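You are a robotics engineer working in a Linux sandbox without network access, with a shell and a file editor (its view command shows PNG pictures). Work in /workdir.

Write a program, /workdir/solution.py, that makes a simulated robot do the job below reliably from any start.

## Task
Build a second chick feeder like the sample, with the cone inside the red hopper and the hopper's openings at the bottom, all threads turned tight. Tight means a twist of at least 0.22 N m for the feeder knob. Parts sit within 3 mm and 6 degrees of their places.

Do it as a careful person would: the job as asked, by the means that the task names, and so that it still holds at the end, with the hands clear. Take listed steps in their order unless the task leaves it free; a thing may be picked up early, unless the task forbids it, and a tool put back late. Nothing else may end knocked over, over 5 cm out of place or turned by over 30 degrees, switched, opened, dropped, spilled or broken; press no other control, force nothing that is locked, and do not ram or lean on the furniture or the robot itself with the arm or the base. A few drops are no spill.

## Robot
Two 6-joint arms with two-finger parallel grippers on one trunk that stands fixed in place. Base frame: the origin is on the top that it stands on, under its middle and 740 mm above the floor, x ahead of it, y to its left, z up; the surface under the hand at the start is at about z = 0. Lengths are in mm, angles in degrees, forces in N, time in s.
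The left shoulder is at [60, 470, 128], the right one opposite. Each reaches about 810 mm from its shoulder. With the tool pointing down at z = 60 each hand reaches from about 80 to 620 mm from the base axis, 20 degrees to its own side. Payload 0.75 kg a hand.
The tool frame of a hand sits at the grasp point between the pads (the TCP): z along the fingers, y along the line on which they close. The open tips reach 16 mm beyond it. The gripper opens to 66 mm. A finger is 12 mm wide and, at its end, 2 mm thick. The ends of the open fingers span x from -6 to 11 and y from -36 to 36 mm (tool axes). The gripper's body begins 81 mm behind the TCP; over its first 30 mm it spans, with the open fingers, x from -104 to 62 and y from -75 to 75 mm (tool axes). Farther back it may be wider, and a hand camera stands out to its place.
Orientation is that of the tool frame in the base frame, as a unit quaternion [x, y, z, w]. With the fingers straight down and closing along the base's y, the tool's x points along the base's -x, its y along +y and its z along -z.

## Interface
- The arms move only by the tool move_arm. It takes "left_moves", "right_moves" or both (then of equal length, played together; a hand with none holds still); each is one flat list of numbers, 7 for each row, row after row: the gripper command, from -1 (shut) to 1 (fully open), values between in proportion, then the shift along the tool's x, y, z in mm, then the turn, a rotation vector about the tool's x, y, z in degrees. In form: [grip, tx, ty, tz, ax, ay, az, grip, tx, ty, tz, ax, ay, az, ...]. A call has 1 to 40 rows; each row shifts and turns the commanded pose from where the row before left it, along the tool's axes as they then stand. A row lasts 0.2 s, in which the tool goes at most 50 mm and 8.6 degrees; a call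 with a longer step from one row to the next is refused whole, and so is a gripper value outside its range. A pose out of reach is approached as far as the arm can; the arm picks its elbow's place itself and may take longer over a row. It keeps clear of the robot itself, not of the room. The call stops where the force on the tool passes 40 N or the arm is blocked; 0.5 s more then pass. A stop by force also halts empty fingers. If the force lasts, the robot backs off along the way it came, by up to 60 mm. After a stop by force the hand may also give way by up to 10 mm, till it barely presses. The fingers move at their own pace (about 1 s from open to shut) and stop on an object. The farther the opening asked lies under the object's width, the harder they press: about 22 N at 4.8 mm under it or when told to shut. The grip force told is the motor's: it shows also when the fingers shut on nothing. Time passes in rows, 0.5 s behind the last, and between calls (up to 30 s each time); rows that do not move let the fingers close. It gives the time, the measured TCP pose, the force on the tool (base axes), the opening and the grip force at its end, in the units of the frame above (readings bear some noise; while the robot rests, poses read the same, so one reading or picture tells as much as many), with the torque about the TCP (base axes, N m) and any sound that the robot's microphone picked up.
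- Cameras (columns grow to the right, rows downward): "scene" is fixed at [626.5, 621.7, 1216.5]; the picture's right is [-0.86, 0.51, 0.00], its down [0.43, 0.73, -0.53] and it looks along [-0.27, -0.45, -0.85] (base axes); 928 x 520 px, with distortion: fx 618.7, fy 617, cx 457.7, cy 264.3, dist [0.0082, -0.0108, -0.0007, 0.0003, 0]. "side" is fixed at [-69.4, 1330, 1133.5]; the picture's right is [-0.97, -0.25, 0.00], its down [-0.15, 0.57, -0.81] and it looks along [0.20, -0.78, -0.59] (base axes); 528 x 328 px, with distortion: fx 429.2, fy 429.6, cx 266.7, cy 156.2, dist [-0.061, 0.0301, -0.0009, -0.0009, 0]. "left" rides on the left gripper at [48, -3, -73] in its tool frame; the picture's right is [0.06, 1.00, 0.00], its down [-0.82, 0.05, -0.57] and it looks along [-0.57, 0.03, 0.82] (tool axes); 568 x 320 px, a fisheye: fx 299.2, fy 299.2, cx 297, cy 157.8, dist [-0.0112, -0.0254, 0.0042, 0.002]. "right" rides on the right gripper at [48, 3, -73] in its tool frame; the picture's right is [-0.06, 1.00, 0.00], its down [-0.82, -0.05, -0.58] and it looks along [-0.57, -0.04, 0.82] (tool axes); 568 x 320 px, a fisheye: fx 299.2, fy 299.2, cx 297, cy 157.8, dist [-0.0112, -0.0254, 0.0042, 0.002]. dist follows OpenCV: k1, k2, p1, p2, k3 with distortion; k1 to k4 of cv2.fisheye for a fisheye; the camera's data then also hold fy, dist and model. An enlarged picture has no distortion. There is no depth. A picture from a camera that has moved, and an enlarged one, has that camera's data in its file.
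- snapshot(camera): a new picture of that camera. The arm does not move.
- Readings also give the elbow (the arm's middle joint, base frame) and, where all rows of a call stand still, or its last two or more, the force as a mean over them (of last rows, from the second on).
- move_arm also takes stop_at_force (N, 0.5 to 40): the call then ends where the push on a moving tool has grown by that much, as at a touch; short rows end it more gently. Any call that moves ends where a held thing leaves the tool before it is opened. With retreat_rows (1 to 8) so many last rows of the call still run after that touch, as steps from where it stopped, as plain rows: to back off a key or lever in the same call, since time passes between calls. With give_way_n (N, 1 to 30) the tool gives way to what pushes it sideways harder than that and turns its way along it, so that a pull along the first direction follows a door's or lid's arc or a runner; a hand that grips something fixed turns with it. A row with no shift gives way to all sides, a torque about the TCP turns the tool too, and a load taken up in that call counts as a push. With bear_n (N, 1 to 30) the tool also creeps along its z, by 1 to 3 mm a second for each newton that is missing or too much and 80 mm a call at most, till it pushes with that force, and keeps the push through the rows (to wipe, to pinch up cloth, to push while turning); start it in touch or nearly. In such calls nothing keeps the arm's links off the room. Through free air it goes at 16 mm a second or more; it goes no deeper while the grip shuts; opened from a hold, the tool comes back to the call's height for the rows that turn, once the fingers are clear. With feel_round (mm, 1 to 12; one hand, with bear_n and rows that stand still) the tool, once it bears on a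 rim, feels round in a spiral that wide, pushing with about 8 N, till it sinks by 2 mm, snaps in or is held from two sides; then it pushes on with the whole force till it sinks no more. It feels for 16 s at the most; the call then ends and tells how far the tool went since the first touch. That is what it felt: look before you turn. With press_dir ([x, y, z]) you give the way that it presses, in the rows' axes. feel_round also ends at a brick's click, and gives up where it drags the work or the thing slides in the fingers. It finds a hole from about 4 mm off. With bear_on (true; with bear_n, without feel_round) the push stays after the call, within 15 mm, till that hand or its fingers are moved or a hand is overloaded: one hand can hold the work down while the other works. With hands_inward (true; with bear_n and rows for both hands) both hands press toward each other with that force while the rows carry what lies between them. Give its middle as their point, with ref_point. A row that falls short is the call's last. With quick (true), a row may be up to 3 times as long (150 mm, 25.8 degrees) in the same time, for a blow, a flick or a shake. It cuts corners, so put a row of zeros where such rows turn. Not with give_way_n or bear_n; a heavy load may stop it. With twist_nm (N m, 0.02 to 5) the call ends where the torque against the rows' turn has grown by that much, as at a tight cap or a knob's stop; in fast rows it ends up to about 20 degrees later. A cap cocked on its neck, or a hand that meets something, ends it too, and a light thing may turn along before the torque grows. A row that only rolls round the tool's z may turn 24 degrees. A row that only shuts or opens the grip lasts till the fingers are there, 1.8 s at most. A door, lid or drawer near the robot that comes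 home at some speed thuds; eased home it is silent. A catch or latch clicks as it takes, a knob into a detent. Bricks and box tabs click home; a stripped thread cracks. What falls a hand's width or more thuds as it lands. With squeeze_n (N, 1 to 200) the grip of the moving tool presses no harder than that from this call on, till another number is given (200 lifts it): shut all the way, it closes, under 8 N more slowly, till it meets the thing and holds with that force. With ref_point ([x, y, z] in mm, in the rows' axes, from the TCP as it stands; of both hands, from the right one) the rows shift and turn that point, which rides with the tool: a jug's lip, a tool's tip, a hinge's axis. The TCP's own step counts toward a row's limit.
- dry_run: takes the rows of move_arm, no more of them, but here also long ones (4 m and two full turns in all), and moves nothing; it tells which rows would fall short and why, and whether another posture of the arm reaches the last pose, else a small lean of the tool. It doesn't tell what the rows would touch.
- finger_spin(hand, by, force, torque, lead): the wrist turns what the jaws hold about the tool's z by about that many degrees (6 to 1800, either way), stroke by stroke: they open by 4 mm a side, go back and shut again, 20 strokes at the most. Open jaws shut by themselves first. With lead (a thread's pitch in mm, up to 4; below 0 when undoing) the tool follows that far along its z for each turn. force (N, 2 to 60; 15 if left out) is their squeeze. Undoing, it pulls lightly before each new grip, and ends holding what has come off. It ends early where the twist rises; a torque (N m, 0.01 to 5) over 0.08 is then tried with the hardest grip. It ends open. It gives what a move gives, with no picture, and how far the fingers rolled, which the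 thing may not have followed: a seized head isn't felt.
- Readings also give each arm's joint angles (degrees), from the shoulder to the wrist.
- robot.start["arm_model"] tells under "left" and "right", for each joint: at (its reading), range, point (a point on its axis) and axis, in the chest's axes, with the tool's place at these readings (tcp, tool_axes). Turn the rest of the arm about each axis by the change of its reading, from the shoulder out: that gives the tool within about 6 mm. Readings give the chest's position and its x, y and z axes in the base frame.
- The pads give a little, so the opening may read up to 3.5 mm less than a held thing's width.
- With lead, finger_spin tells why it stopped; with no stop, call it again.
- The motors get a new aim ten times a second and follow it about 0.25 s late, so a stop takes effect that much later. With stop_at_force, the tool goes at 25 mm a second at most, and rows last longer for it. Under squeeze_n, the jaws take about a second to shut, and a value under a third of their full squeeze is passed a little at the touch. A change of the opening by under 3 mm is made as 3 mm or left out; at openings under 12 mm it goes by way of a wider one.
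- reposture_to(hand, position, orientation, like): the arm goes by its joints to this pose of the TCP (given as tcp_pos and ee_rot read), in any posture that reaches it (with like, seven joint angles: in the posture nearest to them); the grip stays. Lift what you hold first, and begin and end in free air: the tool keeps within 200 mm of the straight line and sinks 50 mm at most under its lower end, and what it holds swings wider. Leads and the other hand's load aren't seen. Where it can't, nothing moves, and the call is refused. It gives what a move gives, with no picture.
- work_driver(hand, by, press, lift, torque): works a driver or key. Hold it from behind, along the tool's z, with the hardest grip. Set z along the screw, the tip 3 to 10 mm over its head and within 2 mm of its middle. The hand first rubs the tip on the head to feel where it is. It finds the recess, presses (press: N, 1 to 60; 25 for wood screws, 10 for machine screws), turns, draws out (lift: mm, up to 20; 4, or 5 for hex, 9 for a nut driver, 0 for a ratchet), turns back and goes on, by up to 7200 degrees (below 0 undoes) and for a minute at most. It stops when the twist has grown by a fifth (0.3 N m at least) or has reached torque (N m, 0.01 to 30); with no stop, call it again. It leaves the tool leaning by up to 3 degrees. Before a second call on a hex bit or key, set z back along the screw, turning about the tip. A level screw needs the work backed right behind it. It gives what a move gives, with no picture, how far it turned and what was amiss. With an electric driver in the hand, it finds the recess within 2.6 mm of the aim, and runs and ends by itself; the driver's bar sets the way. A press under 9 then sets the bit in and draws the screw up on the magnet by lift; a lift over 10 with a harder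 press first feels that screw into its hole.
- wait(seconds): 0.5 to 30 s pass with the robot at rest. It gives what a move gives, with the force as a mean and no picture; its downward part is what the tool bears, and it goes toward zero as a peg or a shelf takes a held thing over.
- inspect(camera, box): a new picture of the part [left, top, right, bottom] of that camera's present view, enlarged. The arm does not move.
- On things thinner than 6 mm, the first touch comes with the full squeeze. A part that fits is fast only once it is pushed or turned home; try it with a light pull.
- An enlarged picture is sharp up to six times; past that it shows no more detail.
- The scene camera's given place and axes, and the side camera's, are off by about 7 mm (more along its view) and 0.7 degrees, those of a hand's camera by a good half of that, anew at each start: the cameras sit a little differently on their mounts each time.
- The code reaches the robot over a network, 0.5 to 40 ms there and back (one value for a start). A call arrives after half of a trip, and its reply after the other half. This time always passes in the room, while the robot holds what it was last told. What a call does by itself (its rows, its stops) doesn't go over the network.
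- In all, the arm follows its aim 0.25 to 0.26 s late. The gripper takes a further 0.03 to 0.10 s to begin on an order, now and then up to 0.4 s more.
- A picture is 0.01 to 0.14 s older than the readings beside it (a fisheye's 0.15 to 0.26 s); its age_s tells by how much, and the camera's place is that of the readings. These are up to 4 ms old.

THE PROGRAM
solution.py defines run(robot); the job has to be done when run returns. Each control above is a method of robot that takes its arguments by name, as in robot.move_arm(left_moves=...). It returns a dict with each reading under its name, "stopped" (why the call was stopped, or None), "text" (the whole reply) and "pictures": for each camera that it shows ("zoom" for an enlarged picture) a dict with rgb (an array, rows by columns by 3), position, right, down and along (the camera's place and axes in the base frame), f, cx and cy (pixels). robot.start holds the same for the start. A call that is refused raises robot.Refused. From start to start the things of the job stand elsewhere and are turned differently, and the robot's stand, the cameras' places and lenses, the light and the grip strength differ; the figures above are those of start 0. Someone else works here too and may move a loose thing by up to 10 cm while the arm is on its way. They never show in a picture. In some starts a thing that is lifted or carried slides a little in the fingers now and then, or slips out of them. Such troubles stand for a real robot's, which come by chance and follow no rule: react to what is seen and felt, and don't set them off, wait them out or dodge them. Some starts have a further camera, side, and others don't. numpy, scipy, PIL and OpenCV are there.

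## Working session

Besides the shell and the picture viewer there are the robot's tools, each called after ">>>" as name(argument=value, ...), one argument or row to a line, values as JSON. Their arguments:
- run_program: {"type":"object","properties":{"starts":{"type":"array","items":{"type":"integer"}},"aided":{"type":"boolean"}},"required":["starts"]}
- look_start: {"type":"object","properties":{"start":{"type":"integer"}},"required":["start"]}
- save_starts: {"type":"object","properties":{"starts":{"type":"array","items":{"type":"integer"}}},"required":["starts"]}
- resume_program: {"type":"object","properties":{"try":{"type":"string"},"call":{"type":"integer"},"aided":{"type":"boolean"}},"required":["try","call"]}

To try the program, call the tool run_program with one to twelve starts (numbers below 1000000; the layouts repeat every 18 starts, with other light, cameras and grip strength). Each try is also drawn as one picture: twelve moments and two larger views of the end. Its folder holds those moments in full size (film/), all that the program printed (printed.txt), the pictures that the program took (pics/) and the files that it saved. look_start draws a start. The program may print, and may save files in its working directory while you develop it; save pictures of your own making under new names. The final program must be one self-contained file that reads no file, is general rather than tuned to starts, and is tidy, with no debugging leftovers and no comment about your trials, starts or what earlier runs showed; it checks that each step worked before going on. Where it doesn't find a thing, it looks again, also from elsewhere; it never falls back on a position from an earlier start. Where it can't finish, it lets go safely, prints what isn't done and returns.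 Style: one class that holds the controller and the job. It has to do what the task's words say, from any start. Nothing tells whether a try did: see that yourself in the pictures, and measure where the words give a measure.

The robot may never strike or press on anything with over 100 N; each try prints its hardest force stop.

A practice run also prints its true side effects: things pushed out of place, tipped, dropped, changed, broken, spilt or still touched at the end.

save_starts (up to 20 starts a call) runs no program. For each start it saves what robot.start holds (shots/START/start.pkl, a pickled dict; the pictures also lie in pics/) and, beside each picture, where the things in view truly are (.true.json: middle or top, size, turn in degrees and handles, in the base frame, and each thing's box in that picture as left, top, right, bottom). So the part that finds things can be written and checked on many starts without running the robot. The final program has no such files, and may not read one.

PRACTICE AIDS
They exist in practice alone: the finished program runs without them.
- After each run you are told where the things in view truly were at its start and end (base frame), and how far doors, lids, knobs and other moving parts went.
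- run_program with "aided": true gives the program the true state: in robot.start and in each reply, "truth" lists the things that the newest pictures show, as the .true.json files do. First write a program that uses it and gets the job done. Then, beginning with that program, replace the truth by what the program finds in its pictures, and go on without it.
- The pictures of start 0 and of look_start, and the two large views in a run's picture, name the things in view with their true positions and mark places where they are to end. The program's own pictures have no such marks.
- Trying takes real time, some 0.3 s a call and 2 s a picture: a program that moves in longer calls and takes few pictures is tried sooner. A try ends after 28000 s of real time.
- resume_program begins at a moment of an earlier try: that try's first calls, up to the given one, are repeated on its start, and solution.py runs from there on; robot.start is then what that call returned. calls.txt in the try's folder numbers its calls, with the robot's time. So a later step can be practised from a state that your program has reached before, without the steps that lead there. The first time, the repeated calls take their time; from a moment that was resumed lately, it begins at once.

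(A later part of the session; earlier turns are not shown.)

```bash
cd /workdir; ls; ls src dev; wc -l src/*.py; cat src/a_head.py
```

```text
dev
pics
runs
shots
solution.py
src
start0
summ.py
v
dev:
L
build.py
d2.py
d3.py
d4.py
dims.py
e1.py
e2.py
e3.py
e4.py
e5.py
e6.py
ed.py
f1.py
fits.py
k1.py
kin.py
lib.py
mini.py
mont.py
s1.py
s2.py
tail.py
trace.py
vis.py
x1.py
x2.py
x3.py
x4.py
x5.py
x6.py

src:
a_head.py
b_vision.py
c_motion.py
d_look.py
e_handle.py
z_job.py
  220 src/a_head.py
  342 src/b_vision.py
  241 src/c_motion.py
  239 src/d_look.py
  143 src/e_handle.py
  315 src/z_job.py
 1500 total
"""Builds a chick feeder: cone, guard bars, guard ring, hopper tube, lid and knob onto the dish.

Lengths are in mm and angles in degrees. A pose is a 4 x 4 matrix. A part's frame sits at the
middle of its foot, with z along its axis.
"""
from types import SimpleNamespace

import cv2
import numpy as np
from scipy.optimize import least_squares
from scipy.spatial.transform import Rotation

HANDS = ("left", "right")
OTHER = {"left": "right", "right": "left"}
INWARD = {"left": -1, "right": 1}

# Arm. Joints: azimuth, rise of the upper arm, bend of the elbow, and three of the wrist.
UPPER_ARM, FOREARM, WRIST_TO_TCP = 306.0, 300.0, 200.0
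WRIST_TO_TOOL = np.array([[0.0, 0, 1], [0, 1, 0], [-1, 0, 0]])
JOINT_LOW = np.array([-150, 12, 14, -110, 18, -168])
JOINT_HIGH = np.array([150, 150, 160, 110, 122, 168])
JOINT_PLAY = np.array([0.12, 0.75, 0.45, 0.08, 0.18, 0.2])
OPEN, FINGERTIP = 66.0, 16.0
SAFE_HEIGHT, ROD_TOP = 200.0, 165.0
DOWN = np.array([0.0, 0, -1])

# Parts. A profile lists (radius, height) from the foot over the outside to the top; rims are the
# profile's corners that show as edges, and sockets give the height and radius of the bars' holes.
SOCKET_STEP = 360 / 7
SOCKETS = 69 * np.array([[np.cos(a), np.sin(a)] for a in np.radians(np.arange(7) * SOCKET_STEP)])
RACK_SLOTS = np.array([(28, y) for y in (-75, -25, 25, 75)] + [(-28, y) for y in (-50, 0, 50)])
RACK_HALF, RACK_TOP, RACK_FOOT = np.array([50.0, 100.0]), 20.0, 4.0


def solid(profile, rims, colour="wood", sockets=None):
    profile = np.array(profile, float)
    return SimpleNamespace(profile=profile, rims=rims, colour=colour, sockets=sockets,
                           radius=profile[:, 0].max(), height=profile[:, 1].max())


SOLIDS = {
    "dish": solid([(0, 0), (83, 0), (85, 2), (85, 25.8), (83, 27.8), (55, 27.8), (54, 11), (4, 11),
                   (4, 164), (3, 165), (0, 165)], [2, 3, 4, 5, 6, 9], sockets=(27.8, 5.2)),
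    "bar": solid([(0, 0), (2.5, 0), (5, 2.5), (5, 16), (8, 16), (8, 23), (7, 24), (8, 25), (8, 69),
                  (7, 70), (8, 71), (8, 78), (5, 78), (5, 91.5), (2.5, 94), (0, 94)],
                 [1, 2, 4, 10, 11, 12, 13, 14]),
    "cone": solid([(4.5, 0), (23, 0), (23, 5), (9, 30), (9, 47), (8, 48), (4.5, 48), (4.5, 0)],
                  [1, 4, 5, 6]),
    "ring": solid([(29.5, 0), (83.7, 0), (85, 1.3), (85, 10.4), (83.7, 11.7), (31, 11.7),
                   (29.5, 10.2), (29.5, 0)], [0, 2, 3, 4, 5, 6], sockets=(11.7, 5.9)),
    "tube": solid([(24.8, 0), (28, 0), (28, 125), (24.8, 125), (24.8, 0)], [2, 3], "red"),
    "lid": solid([(4.5, 0), (23, 0), (23, 7), (29, 7), (29, 17), (9, 23), (4.5, 23), (4.5, 0)],
                 [3, 4, 6]),
    "knob": solid([(0, 0), (12, 0), (12, 3), (17, 9.5), (17, 24), (12, 31), (0, 31)], [3, 4, 5],
                  "brown"),
    "slot": solid([(0, 0), (9, 0), (9, RACK_TOP - 0.5), (0, RACK_TOP - 0.5)], None),
}
SEAT = {"cone": 10.5, "bar": 12.0, "ring": 90.0, "tube": 10.5, "lid": 128.5, "knob": 151.0}
ENTRY = {"cone": 165.0, "bar": 28.0, "ring": 106.0, "tube": 102.0, "lid": 165.0, "knob": 165.0}

# How each part is taken: its width between the fingers, their opening on the way in, the height of
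# the pinch over the part's foot, its offsets from the axis, and the tool's tilts, best first.
PINCH = 9.0
GRIPS = {
    "dish": SimpleNamespace(width=8, opening=40, height=128, asides=(0,), tilts=(0, 15, 30, 45)),
    "bar": SimpleNamespace(width=16, opening=32, height=62, asides=(0,), tilts=(0, 12, 24, 34)),
    "cone": SimpleNamespace(width=18, opening=40, height=40, asides=(0,), tilts=(45, 35, 0, 15)),
    "ring": SimpleNamespace(width=55.5, opening=OPEN, height=10.5, asides=(57.3, -57.3), tilts=(30, 40, 50)),
    "tube": SimpleNamespace(width=56, opening=OPEN, height=108, asides=(0,), tilts=(0, 15, 30, 45)),
    "lid": SimpleNamespace(width=58, opening=OPEN, height=13, asides=(0,), tilts=(0, 15, 30, 45)),
    "knob": SimpleNamespace(width=34, opening=54, height=17, asides=(0,), tilts=(0,)),
}

ORDER = ["cone"] + ["bar"] * 7 + ["ring", "tube", "lid", "knob"]

# Twists in N m as the wrist reads them, its own friction included; the knob needs 0.22 without it.
SEATED_TWIST, LEAST_TWIST, FULL_TWIST = 0.09, 0.34, 0.41


class Setback(Exception):
    """A step that didn't work out."""


# ---------------------------------------------------------------------------------- geometry

def frame(rotation=np.eye(3), position=(0, 0, 0)):
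    pose = np.eye(4)
    pose[:3, :3], pose[:3, 3] = rotation, position
    return pose


def euler(axes, angles):
    return Rotation.from_euler(axes, angles, degrees=True).as_matrix()


def rotation_of(vector):
    return Rotation.from_rotvec(vector, degrees=True).as_matrix()


def vector_of(rotation):
    return Rotation.from_matrix(rotation[:3, :3]).as_rotvec(degrees=True)


def upright(x=0.0, y=0.0, z=0.0, yaw=0.0):
    return frame(euler("z", yaw), (x, y, z))


def moved(pose, shift):
    return frame(pose[:3, :3], pose[:3, 3] + shift)


def invert(pose):
    return frame(pose[:3, :3].T, -pose[:3, :3].T @ pose[:3, 3])


def carry(pose, points):
    return np.asarray(points, float) @ pose[:3, :3].T + pose[:3, 3]


def yaw_of(pose):
    return np.degrees(np.arctan2(pose[1, 0], pose[0, 0]))


def lean_of(pose):
    return np.degrees(np.arccos(np.clip(pose[2, 2], -1, 1)))


def wrap(angle, period=360.0):
    return (angle + period / 2) % period - period / 2


def length(vector):
    return np.linalg.norm(vector, axis=-1)


def pointing(yaw, tilt):
    """Tool axes: the fingers point down, swung by tilt toward the heading yaw, and close level."""
    return euler("ZY", [yaw, -tilt]) @ np.diag([-1.0, 1, -1])


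def between(start, goal, share):
    turn = vector_of(start[:3, :3].T @ goal[:3, :3])
    return frame(start[:3, :3] @ rotation_of(turn * share),
                 start[:3, 3] + share * (goal[:3, 3] - start[:3, 3]))


def forward(shoulder, joints):
    azimuth, rise, bend = joints[:3]
    forearm = euler("ZY", [azimuth, bend - rise])
    tool = forearm @ euler("XYX", joints[3:]) @ WRIST_TO_TOOL
    wrist = shoulder + UPPER_ARM * euler("ZY", [azimuth, -rise])[:, 0] + FOREARM * forearm[:, 0]
    return frame(tool, wrist + WRIST_TO_TCP * tool[:, 2])


def backward(shoulder, pose):
    x, y, z = pose[:3, 3] - WRIST_TO_TCP * pose[:3, 2] - shoulder
    cosine = (x * x + y * y + z * z - UPPER_ARM**2 - FOREARM**2) / (2 * UPPER_ARM * FOREARM)
    bend = np.arccos(np.clip(cosine, -1, 1))
    rise = (np.arctan2(z, np.hypot(x, y))
            + np.arctan2(FOREARM * np.sin(bend), UPPER_ARM + FOREARM * np.cos(bend)))
    arm = np.degrees([np.arctan2(y, x), rise, bend])
    wrist = euler("ZY", [arm[0], arm[2] - arm[1]]).T @ pose[:3, :3] @ WRIST_TO_TOOL.T
    return np.r_[arm, Rotation.from_matrix(wrist).as_euler("XYX", degrees=True)]


def box_points(low, high, step):
    axes = [np.linspace(a, b, int((b - a) / step) + 2) for a, b in zip(low, high)]
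    return np.stack(np.meshgrid(*axes), -1).reshape(-1, 3)


HAND_BODY = np.vstack([box_points((-36, -75, -115), (34, 75, -81), 14),
                       box_points((-34, -34, -225), (34, 34, -130), 24),
                       box_points((36, -12, -86), (62, 12, -62), 12),
                       box_points((-104, -26, -165), (-50, 26, -97), 18)])


def finger_points(opening):
    """Points on the surface of both fingers, in the tool frame."""
    points = []
    for up in (0, 5, 10, 16, 22, 29, 36, 43, 50, 58, 68, 80, 92):
        ahead, behind = min(5 + 0.37 * up, 29), 5 + 0.2 * up if up < 48 else 30
        for x in np.linspace(-ahead, behind, 3 + up // 16):
            for y in (0.1 * min(up, 60), min(1.5 + 0.44 * up, 29)):
                points += [(x, side * (opening / 2 + y), FINGERTIP - up) for side in (1, -1)]
    return np.array(points)


def solid_points(name):
    """Points on the surface of a part, in its own frame."""
    profile = SOLIDS[name].profile
    rings = np.vstack([np.linspace(a, b, int(length(b - a) / 15) + 1, endpoint=False)
                       for a, b in zip(profile[:-1], profile[1:])])
    points = []
    for radius, z in rings:
        angles = np.linspace(0, 2 * np.pi, int(radius / 2) + 4, endpoint=False)
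        points.append(np.c_[radius * np.cos(angles), radius * np.sin(angles), z + 0 * angles])
    return np.vstack(points)


def columns_of(name, pose):
    """Upright cylinders (x, y, radius, bottom, top) that enclose a thing."""
    part, (x, y, z) = SOLIDS[name], pose[:3, 3]
    if lean_of(pose) > 12:
        centres = carry(pose, [(0, 0, h) for h in np.linspace(0, part.height, 6)])
        return [(a, b, part.radius, c - part.radius, c + part.radius) for a, b, c in centres]
    steps = {"dish": [(85, 0, 28), (4, 28, 165)], "bar": [(8, 0, 78), (5, 78, 94)],
             "cone": [(23, 0, 14), (18, 14, 23), (13, 23, 30), (9, 30, 48)]}
    return [(x, y, radius, z + low, z + high)
            for radius, low, high in steps.get(name, [(part.radius, 0, part.height)])]


def clearance(points, columns):
    """The least distance from the points to the columns."""
    x, y, radius, bottom, top = np.array(columns).T
    aside = np.hypot(points[:, :1] - x, points[:, 1:2] - y) - radius
    above = np.maximum(points[:, 2:] - top, bottom - points[:, 2:])
    outside = np.hypot(np.maximum(aside, 0), np.maximum(above, 0))
    return np.where(outside > 0, outside, np.maximum(aside, above)).min()
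```

```bash
cd /workdir; cat src/b_vision.py
```

```text
# ------------------------------------------------------------------------------------ vision

def model_of(pieces, lines=()):
    """A rigid group of parts, each (name, pose in the group), and of straight edges."""
    tops = [carry(pose, (0, 0, SOLIDS[name].height if name != "dish" else 56)) for name, pose in pieces]
    feet = [pose[:3, 3] for _, pose in pieces]
    middle = np.mean(tops + feet if pieces else np.reshape(lines, (-1, 3)), axis=0)
    return SimpleNamespace(pieces=list(pieces), lines=list(lines), middle=middle)


def part_model(name):
    return model_of([(name, np.eye(4))])


def rack_model(slots):
    corners = [(*(RACK_HALF * sign), RACK_TOP) for sign in ((1, 1), (1, -1), (-1, -1), (-1, 1))]
    pieces = [("bar", upright(x, y, RACK_FOOT)) for x, y in slots] + [("slot", upright(x, y)) for x, y in RACK_SLOTS]
    return model_of(pieces, zip(corners, corners[1:] + corners[:1]))


def feeder_model():
    stack = [(name, upright(z=SEAT[name])) for name in ("ring", "tube", "lid", "knob")]
    return model_of([("dish", np.eye(4))] + stack)


def finger_model(opening):
    edge = np.array([(13.8, 21.2, -29), (5, 1.3, 16), (5, -0.2, 16), (-5, -0.2, 16), (-21.5, 4.4, -29)])
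    sides = [(edge + (0, opening / 2, 0)) * (1, side, 1) for side in (1, -1)]
    return model_of([], [(side[i], side[i + 1]) for side in sides for i in (0, 2, 3)])


def distort(lens, rays):
    """Pixels of a raw picture for rays given as (x / z, y / z)."""
    matrix = np.array([[lens["f"], 0, lens["cx"]], [0, lens.get("fy", lens["f"]), lens["cy"]], [0, 0, 1]])
    terms = np.array(lens.get("dist", np.zeros(5)), float)
    rays = np.asarray(rays, float).reshape(-1, 2)
    if lens.get("model") == "fisheye":
        return cv2.fisheye.distortPoints(rays[None], matrix, terms)[0]
    return cv2.projectPoints(np.c_[rays, np.ones(len(rays))], np.zeros(3), np.zeros(3), matrix, terms)[0][:, 0]


def camera_of(picture):
    axes = np.array([picture["right"], picture["down"], picture["along"]]).T
    return frame(Rotation.from_matrix(axes).as_matrix(), picture["position"])


def view_of(picture, camera):
    """A picture without distortion, with the camera's pose and a mask of what not to trust."""
    rgb, focal, centre = picture["rgb"], picture["f"], np.array([picture["cx"], picture["cy"]])
    blind = np.zeros(rgb.shape[:2], np.uint8)
    if np.any(picture.get("dist", 0)):
        size = np.array(rgb.shape[1::-1]) * (1.4 if picture.get("model") == "fisheye" else 1.0)
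        columns, rows = size.astype(int)
        centre = size / 2
        grid = np.stack(np.meshgrid(np.arange(columns), np.arange(rows)), -1)
        source = distort(picture, (grid - centre) / focal).reshape(rows, columns, 2).astype(np.float32)
        blind = ((source < 1) | (source > np.array(rgb.shape[1::-1]) - 2)).any(2).astype(np.uint8)
        rgb = cv2.remap(rgb, source, None, cv2.INTER_CUBIC, borderMode=cv2.BORDER_REPLICATE)
    image = cv2.GaussianBlur(rgb.astype(np.float32) / 255, (0, 0), 0.8)
    return SimpleNamespace(image=image, camera=camera, focal=focal, centre=centre, blind=blind, screens=[])


def project(view, points):
    local = (points - view.camera[:3, 3]) @ view.camera[:3, :3]
    return view.centre + view.focal * local[..., :2] / np.maximum(local[..., 2:], 1)


def depth_in(view, point):
    return max((point - view.camera[:3, 3]) @ view.camera[:3, 2], 30)


def blot_out(view, points):
    """Masks the convex outline of the points."""
    ahead = (points - view.camera[:3, 3]) @ view.camera[:3, 2] > 8
    if ahead.sum() > 2:
        hull = cv2.convexHull(np.clip(project(view, points[ahead]), -8000, 8000).astype(np.int32))
        cv2.fillConvexPoly(view.blind, hull, 1)
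        cv2.polylines(view.blind, [hull], True, 1, 2 * int(view.focal / 120) + 3)


def in_sight(view, pixels):
    rows, columns = view.blind.shape
    inside = (pixels > 3).all(-1) & (pixels < (columns - 4, rows - 4)).all(-1)
    inside[inside] = view.blind[pixels[inside][:, 1].astype(int), pixels[inside][:, 0].astype(int)] == 0
    return inside


def screened(profile, points, eye, margin=0.6):
    """Tells for each point whether the solid of revolution hides it from the eye."""
    span = length(eye - points)[:, None]
    ray = (eye - points) / span
    x, y, z = points.T[..., None]
    dx, dy, dz = ray.T[..., None]
    low, high = profile[:-1], profile[1:]
    flat = np.abs(high[:, 1] - low[:, 1]) < 1e-6
    reach = (low[flat, 1] - z) / np.where(np.abs(dz) < 1e-9, 1e-9, dz)
    radius = np.hypot(x + reach * dx, y + reach * dy)
    inner, outer = np.sort([low[flat, 0], high[flat, 0]], axis=0)
    hidden = ((reach > margin) & (reach < span) & (radius >= inner) & (radius < outer)).any(1)
    low, rise = low[~flat], (high - low)[~flat]
    slope = rise[:, 0] / rise[:, 1]
    level = low[:, 0] + slope * (z - low[:, 1])
    a = dx * dx + dy * dy - (slope * dz)**2
    b = x * dx + y * dy - level * slope * dz
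    square = b * b - a * (x * x + y * y - level**2)
    for sign in (1, -1):
        reach = (-b + sign * np.sqrt(np.maximum(square, 0))) / np.where(np.abs(a) < 1e-9, 1e-9, a)
        share = (z + reach * dz - low[:, 1]) / rise[:, 1]
        hidden |= ((square > 1e-3) & (reach > margin) & (reach < span) & (share >= 0) & (share <= 1)).any(1)
    return hidden


def outline(part, eye, step):
    """Points and tangents on the rims and side contours of a part, as seen from the eye."""
    circles = [(0, 0, *part.profile[i, ::-1]) for i in part.rims]
    circles += [(x, y, *part.sockets) for x, y in SOCKETS] if part.sockets else []
    points, tangents = [], []
    for x, y, z, radius in circles:
        count = int(np.clip(2 * np.pi * radius / step, 8, 160))
        angle = (np.arange(count) + 0.37) * 2 * np.pi / count
        points.append(np.c_[x + radius * np.cos(angle), y + radius * np.sin(angle), z + 0 * angle])
        tangents.append(np.c_[-np.sin(angle), np.cos(angle), 0 * angle])
    for low, rise in zip(part.profile[:-1], np.diff(part.profile, axis=0)):
        if rise[1] < 2.4:
            continue
        cosine = (low[0] + rise[0] * (eye[2] - low[1]) / rise[1]) / max(length(eye[:2]), 1e-6)
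        if abs(cosine) > 0.98:
            continue
        count = int(np.clip(length(rise) / step, 1, 40))
        radius, z = (low + rise * (np.arange(count)[:, None] + 0.5) / count).T
        for angle in np.arctan2(eye[1], eye[0]) + np.arccos(cosine) * np.array([1, -1]):
            points.append(np.c_[radius * np.cos(angle), radius * np.sin(angle), z])
            along = np.array([rise[0] * np.cos(angle), rise[0] * np.sin(angle), rise[1]])
            tangents.append(np.tile(along / length(rise), (count, 1)))
    return np.vstack(points), np.vstack(tangents)


def edge_points(model, eye, step, screens=()):
    """Points and tangents on the model's edges that the eye can see, in the model's frame."""
    points, tangents = [], []
    for name, pose in model.pieces:
        if SOLIDS[name].rims:
            on_part, along = outline(SOLIDS[name], carry(invert(pose), eye), step)
            points.append(carry(pose, on_part))
            tangents.append(along @ pose[:3, :3].T)
    for start, end in np.array(model.lines, float):
        count = int(length(end - start) / step) + 1
        points.append(start + (end - start) * (np.arange(count)[:, None] + 0.5) / count)
        tangents.append(np.tile((end - start) / length(end - start), (count, 1)))
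    points, tangents = np.vstack(points), np.vstack(tangents)
    for name, pose in model.pieces + list(screens):
        back = invert(pose)
        seen = ~screened(SOLIDS[name].profile, carry(back, points), carry(back, eye))
        points, tangents = points[seen], tangents[seen]
    return points, tangents


def visible_edges(view, model, pose, spacing=7):
    back = invert(pose)
    step = spacing * depth_in(view, carry(pose, model.middle)) / view.focal
    screens = [(name, back @ place) for name, place in view.screens]
    return edge_points(model, carry(back, view.camera[:3, 3]), step, screens)


def trace(view, pose, points, tangents):
    """Pixels and unit directions of those edge points that are in sight."""
    pixels = project(view, carry(pose, points))
    ways = project(view, carry(pose, points + 0.05 * tangents)) - pixels
    seen = in_sight(view, pixels)
    return points[seen], pixels[seen], ways[seen] / (length(ways[seen])[:, None] + 1e-9)


def edges_across(view, pixels, ways, reach):
    """Offsets and strengths (0 to 1) of the picture's edges on short lines across the given ones."""
    normals = np.c_[-ways[:, 1], ways[:, 0]]
    steps = np.arange(-reach - 2, reach + 3, dtype=np.float32)
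    colours = 0
    for along in (-2, 0, 2):
        spots = ((pixels + along * ways)[:, None] + steps[:, None] * normals[:, None]).astype(np.float32)
        colours = colours + cv2.remap(view.image, spots, None, cv2.INTER_LINEAR,
                                      borderMode=cv2.BORDER_REPLICATE) / 3
    change = length(colours[:, 2:] - colours[:, :-2]) / 2
    before, here, after = change[:, :-2], change[:, 1:-1], change[:, 2:]
    offsets = steps[2:-2] + np.clip(0.5 * (before - after) / np.minimum(before - 2 * here + after, -1e-9), -0.5, 0.5)
    contrast = here / (2 * np.sqrt(colours[:, 2:-2].mean(2) + 0.01))
    strengths = np.where((here >= before) & (here > after), np.clip((contrast - 0.008) / 0.024, 0, 1), 0)
    return normals, offsets, strengths


def align(view, model, edges, pose, prior, doubt, reaches):
    """Draws the model's edges onto the picture's, held to the prior pose as firmly as doubt says."""
    stiffness = 1 / np.r_[doubt[:3], np.radians(doubt[3:])]**2
    axes, eye = view.camera[:3, :3], view.camera[:3, 3]
    for reach in reaches:
        points, pixels, ways = trace(view, pose, *edges)
        if len(points) < max(12, 0.15 * len(edges[0])):
            return SimpleNamespace(pose=pose, score=0.0, spread=None)
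        normals, offsets, strengths = edges_across(view, pixels, ways, reach)
        rows = np.arange(len(points))
        for scale in (reach / 2, reach / 3, max(reach / 5, 0.7)):
            places, middle = carry(pose, points), carry(pose, model.middle)
            misses = offsets - ((project(view, places) - pixels) * normals).sum(1)[:, None]
            weights = strengths / (1 + (misses / scale)**2)**2
            best = weights.argmax(1)
            misses, weights = misses[rows, best], weights[rows, best] * 0.25 / scale**2
            local = (places - eye) @ axes
            slopes = np.c_[normals, -(normals * local[:, :2]).sum(1) / local[:, 2]]
            slopes = slopes * (view.focal / local[:, 2:]) @ axes.T
            jacobian = np.c_[slopes, np.cross(places - middle, slopes)]
            pull = np.r_[carry(prior, model.middle) - middle,
                         np.radians(vector_of(prior[:3, :3] @ pose[:3, :3].T))]
            firmness = (jacobian * weights[:, None]).T @ jacobian + np.diag(stiffness)
            step = np.linalg.solve(firmness, jacobian.T @ (weights * misses) + pull * stiffness)
            pose = nudged(pose, model.middle, step)
    good = (np.abs(misses) < max(1.3, 0.3 * view.focal / depth_in(view, middle))) * np.minimum(3 * strengths[rows, best], 1)
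    return SimpleNamespace(pose=pose, score=good.mean(), spread=np.linalg.inv(firmness) * len(points))


def nudged(pose, middle, step):
    axes = Rotation.from_rotvec(step[3:]).as_matrix() @ pose[:3, :3]
    return frame(axes, carry(pose, middle) + step[:3] - axes @ middle)


def best_shifts(view, model, pose, span, level):
    """The poses, shifted by up to span across the view or along the table, that match the edges best."""
    middle = carry(pose, model.middle)
    depth = depth_in(view, middle)
    _, pixels, ways = trace(view, pose, *visible_edges(view, model, pose, 10))
    shrink = max(1, int(span * view.focal / depth / 25))
    cells = int(span * view.focal / depth / shrink) + 1
    image = cv2.resize(np.sqrt(view.image + 0.004), None, fx=1 / shrink, fy=1 / shrink, interpolation=cv2.INTER_AREA)
    across, down = (np.pad(cv2.Sobel(image, cv2.CV_32F, *order) / 8, [(cells + 1,) * 2] * 2 + [(0, 0)])
                    for order in ((1, 0), (0, 1)))
    votes = np.zeros((2 * cells + 1,) * 2)
    for (x, y), (c, s) in zip(np.round((pixels + 0.5) / shrink - 0.5).astype(int), ways):
        window = np.s_[y + 1:y + 2 * cells + 2, x + 1:x + 2 * cells + 2]
        a, b = across[window], down[window]
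        votes += np.clip(length(b * c - a * s) - length(a * c + b * s), -0.02, 0.04)
    peaks = np.argwhere(votes == cv2.dilate(votes, np.ones((5, 5))))
    poses = []
    for y, x in sorted(peaks, key=lambda peak: -votes[tuple(peak)])[:2]:
        place = middle + view.camera[:3, :2] @ (x - cells, y - cells) * shrink * depth / view.focal
        ray = place - view.camera[:3, 3]
        if level and ray[2] < -0.25 * length(ray):
            place = place + ray * (middle[2] - place[2]) / ray[2]
        poses.append(moved(pose, place - middle))
    return poses


def fit(view, model, guess, doubt, span=0.0, turns=(0,)):
    """The model's pose in the view, with the share of its edges that the picture bears out."""
    doubt = np.array(doubt, float)
    results = []
    for start in [guess] + (best_shifts(view, model, guess, span, doubt[2] < 4) if span else []):
        for turn in turns:
            prior, pose = guess @ upright(yaw=turn), start @ upright(yaw=turn)
            results.append((align(view, model, visible_edges(view, model, pose), pose, prior, doubt,
                                  (24, 16, 10, 6, 4, 3)), prior))
    best, prior = max(results, key=lambda result: result[0].score)
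    if best.spread is None:
        return best
    edges = visible_edges(view, model, best.pose)
    best = align(view, model, edges, best.pose, prior, doubt, (5, 3, 3))
    random, idle = np.random.default_rng(0), 0
    while idle < 8 and best.spread is not None:
        step = np.linalg.cholesky(best.spread) @ random.normal(size=6) * random.uniform(0.5, 2)
        trial = align(view, model, edges, nudged(best.pose, model.middle, step), prior, doubt, (8, 5, 3, 3))
        idle = 0 if trial.score > best.score + 0.02 else idle + 1
        best = max(best, trial, key=lambda result: result.score)
    return best


def silhouette(model, eye, gap):
    """Pairs of points in the model's frame that the eye sees on the model and just beside it."""
    if model.lines:
        rim = np.vstack([np.linspace(a, b, 9)[1:-1] for a, b in model.lines]) * (1, 1, 0)
        outward = np.sign(rim) * (np.abs(rim) > np.r_[RACK_HALF - 0.1, 1])
        return rim - 7 * outward + (0, 0, RACK_TOP), rim + 20 * outward + (0, 0, RACK_TOP / 2)

    def covered(points):
        behind = points + 3 * (points - eye)
        return np.any([screened(SOLIDS[name].profile, carry(invert(pose), behind), carry(invert(pose), eye))
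                       for name, pose in model.pieces], axis=0)

    points, tangents = edge_points(model, eye, max(SOLIDS[name].radius for name, _ in model.pieces) / 4.5)
    normals = np.cross(tangents, points - eye)
    normals *= gap / length(normals)[:, None]
    on, beside = np.vstack([points + normals, points - normals]), np.vstack([points - normals, points + normals])
    border = covered(on) & ~covered(beside)
    on, beside = on[border], beside[border]
    core = (0.25 * on + 0.75 * model.middle)[::2]
    return np.vstack([on, core[covered(core)]]), np.vstack([beside, beside[::2][covered(core)]])


def tint_of(view, colour):
    """A map on which a part of that colour stands about 1 or more above the table."""
    image = view.image + 0.02
    if colour == "wood":
        return np.log(image.sum(2)) / 0.45
    return cv2.GaussianBlur(np.log(image[..., 0] / image[..., 1]), (0, 0), 0.8) / (0.5 if colour == "red" else 0.2)


def contrast(view, tint, on, beside, least_seen=0.8):
    """How well pairs of points, along the last but one axis, show a part against the table."""
    pixels = project(view, np.stack([on, beside]))
    seen = in_sight(view, pixels).all(0)
    x, y = np.moveaxis(np.where(seen[..., None], pixels + 0.5, 0).astype(int), -1, 0)
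    steps = np.clip(tint[y[0], x[0]] - tint[y[1], x[1]], -0.5, 1)
    return (steps * seen).sum(-1) / np.maximum(seen.sum(-1), least_seen * max(seen.shape[-1], 1))


def stands_out(view, model, pose, colour, least_seen):
    on, beside = silhouette(model, carry(invert(pose), view.camera[:3, 3]), 2.5)
    return contrast(view, tint_of(view, colour), carry(pose, on), carry(pose, beside), least_seen)


def spot(view, model, colour, places):
    """The likeliest poses, best first, for the model standing upright at one of the places."""
    tint, eye = tint_of(view, colour), view.camera[:3, 3]
    places = places[in_sight(view, project(view, places + model.middle * (0, 0, 1)))]
    toward = eye - places
    bands = (length(toward[:, :2]) / 50).astype(int)
    gap = 8 if model.lines else 1.5 + max(SOLIDS[name].radius for name, _ in model.pieces) / 14
    found = []
    for band in np.unique(bands):
        here = places[bands == band]
        pairs = np.stack(silhouette(model, np.array([50 * band + 25, 0, eye[2]]), gap))
        facing = np.arctan2(eye[1] - here[:, 1], eye[0] - here[:, 0])
        for yaws in [a + 0 * facing for a in np.radians(range(0, 180, 8))] if model.lines else [facing]:
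            axes = Rotation.from_euler("z", yaws[:, None]).as_matrix().transpose(0, 2, 1)
            kept = np.arange(len(here))
            for stride, least in ((pairs.shape[1] // 7 + 1, 0.3), (1, 0.5)):
                scores = contrast(view, tint, *(pairs[:, None, ::stride] @ axes[kept] + here[kept, None]))
                kept, scores = kept[scores > least], scores[scores > least]
            found += [(score, *here[i, :2], np.degrees(yaws[i])) for score, i in zip(scores, kept)]
    poses = []
    for score, x, y, yaw in sorted(found, reverse=True):
        if all(length(pose[:2, 3] - (x, y)) > 10 * gap for _, pose in poses):
            poses.append((score, upright(x, y, 0, yaw)))
    return poses[:3]
```

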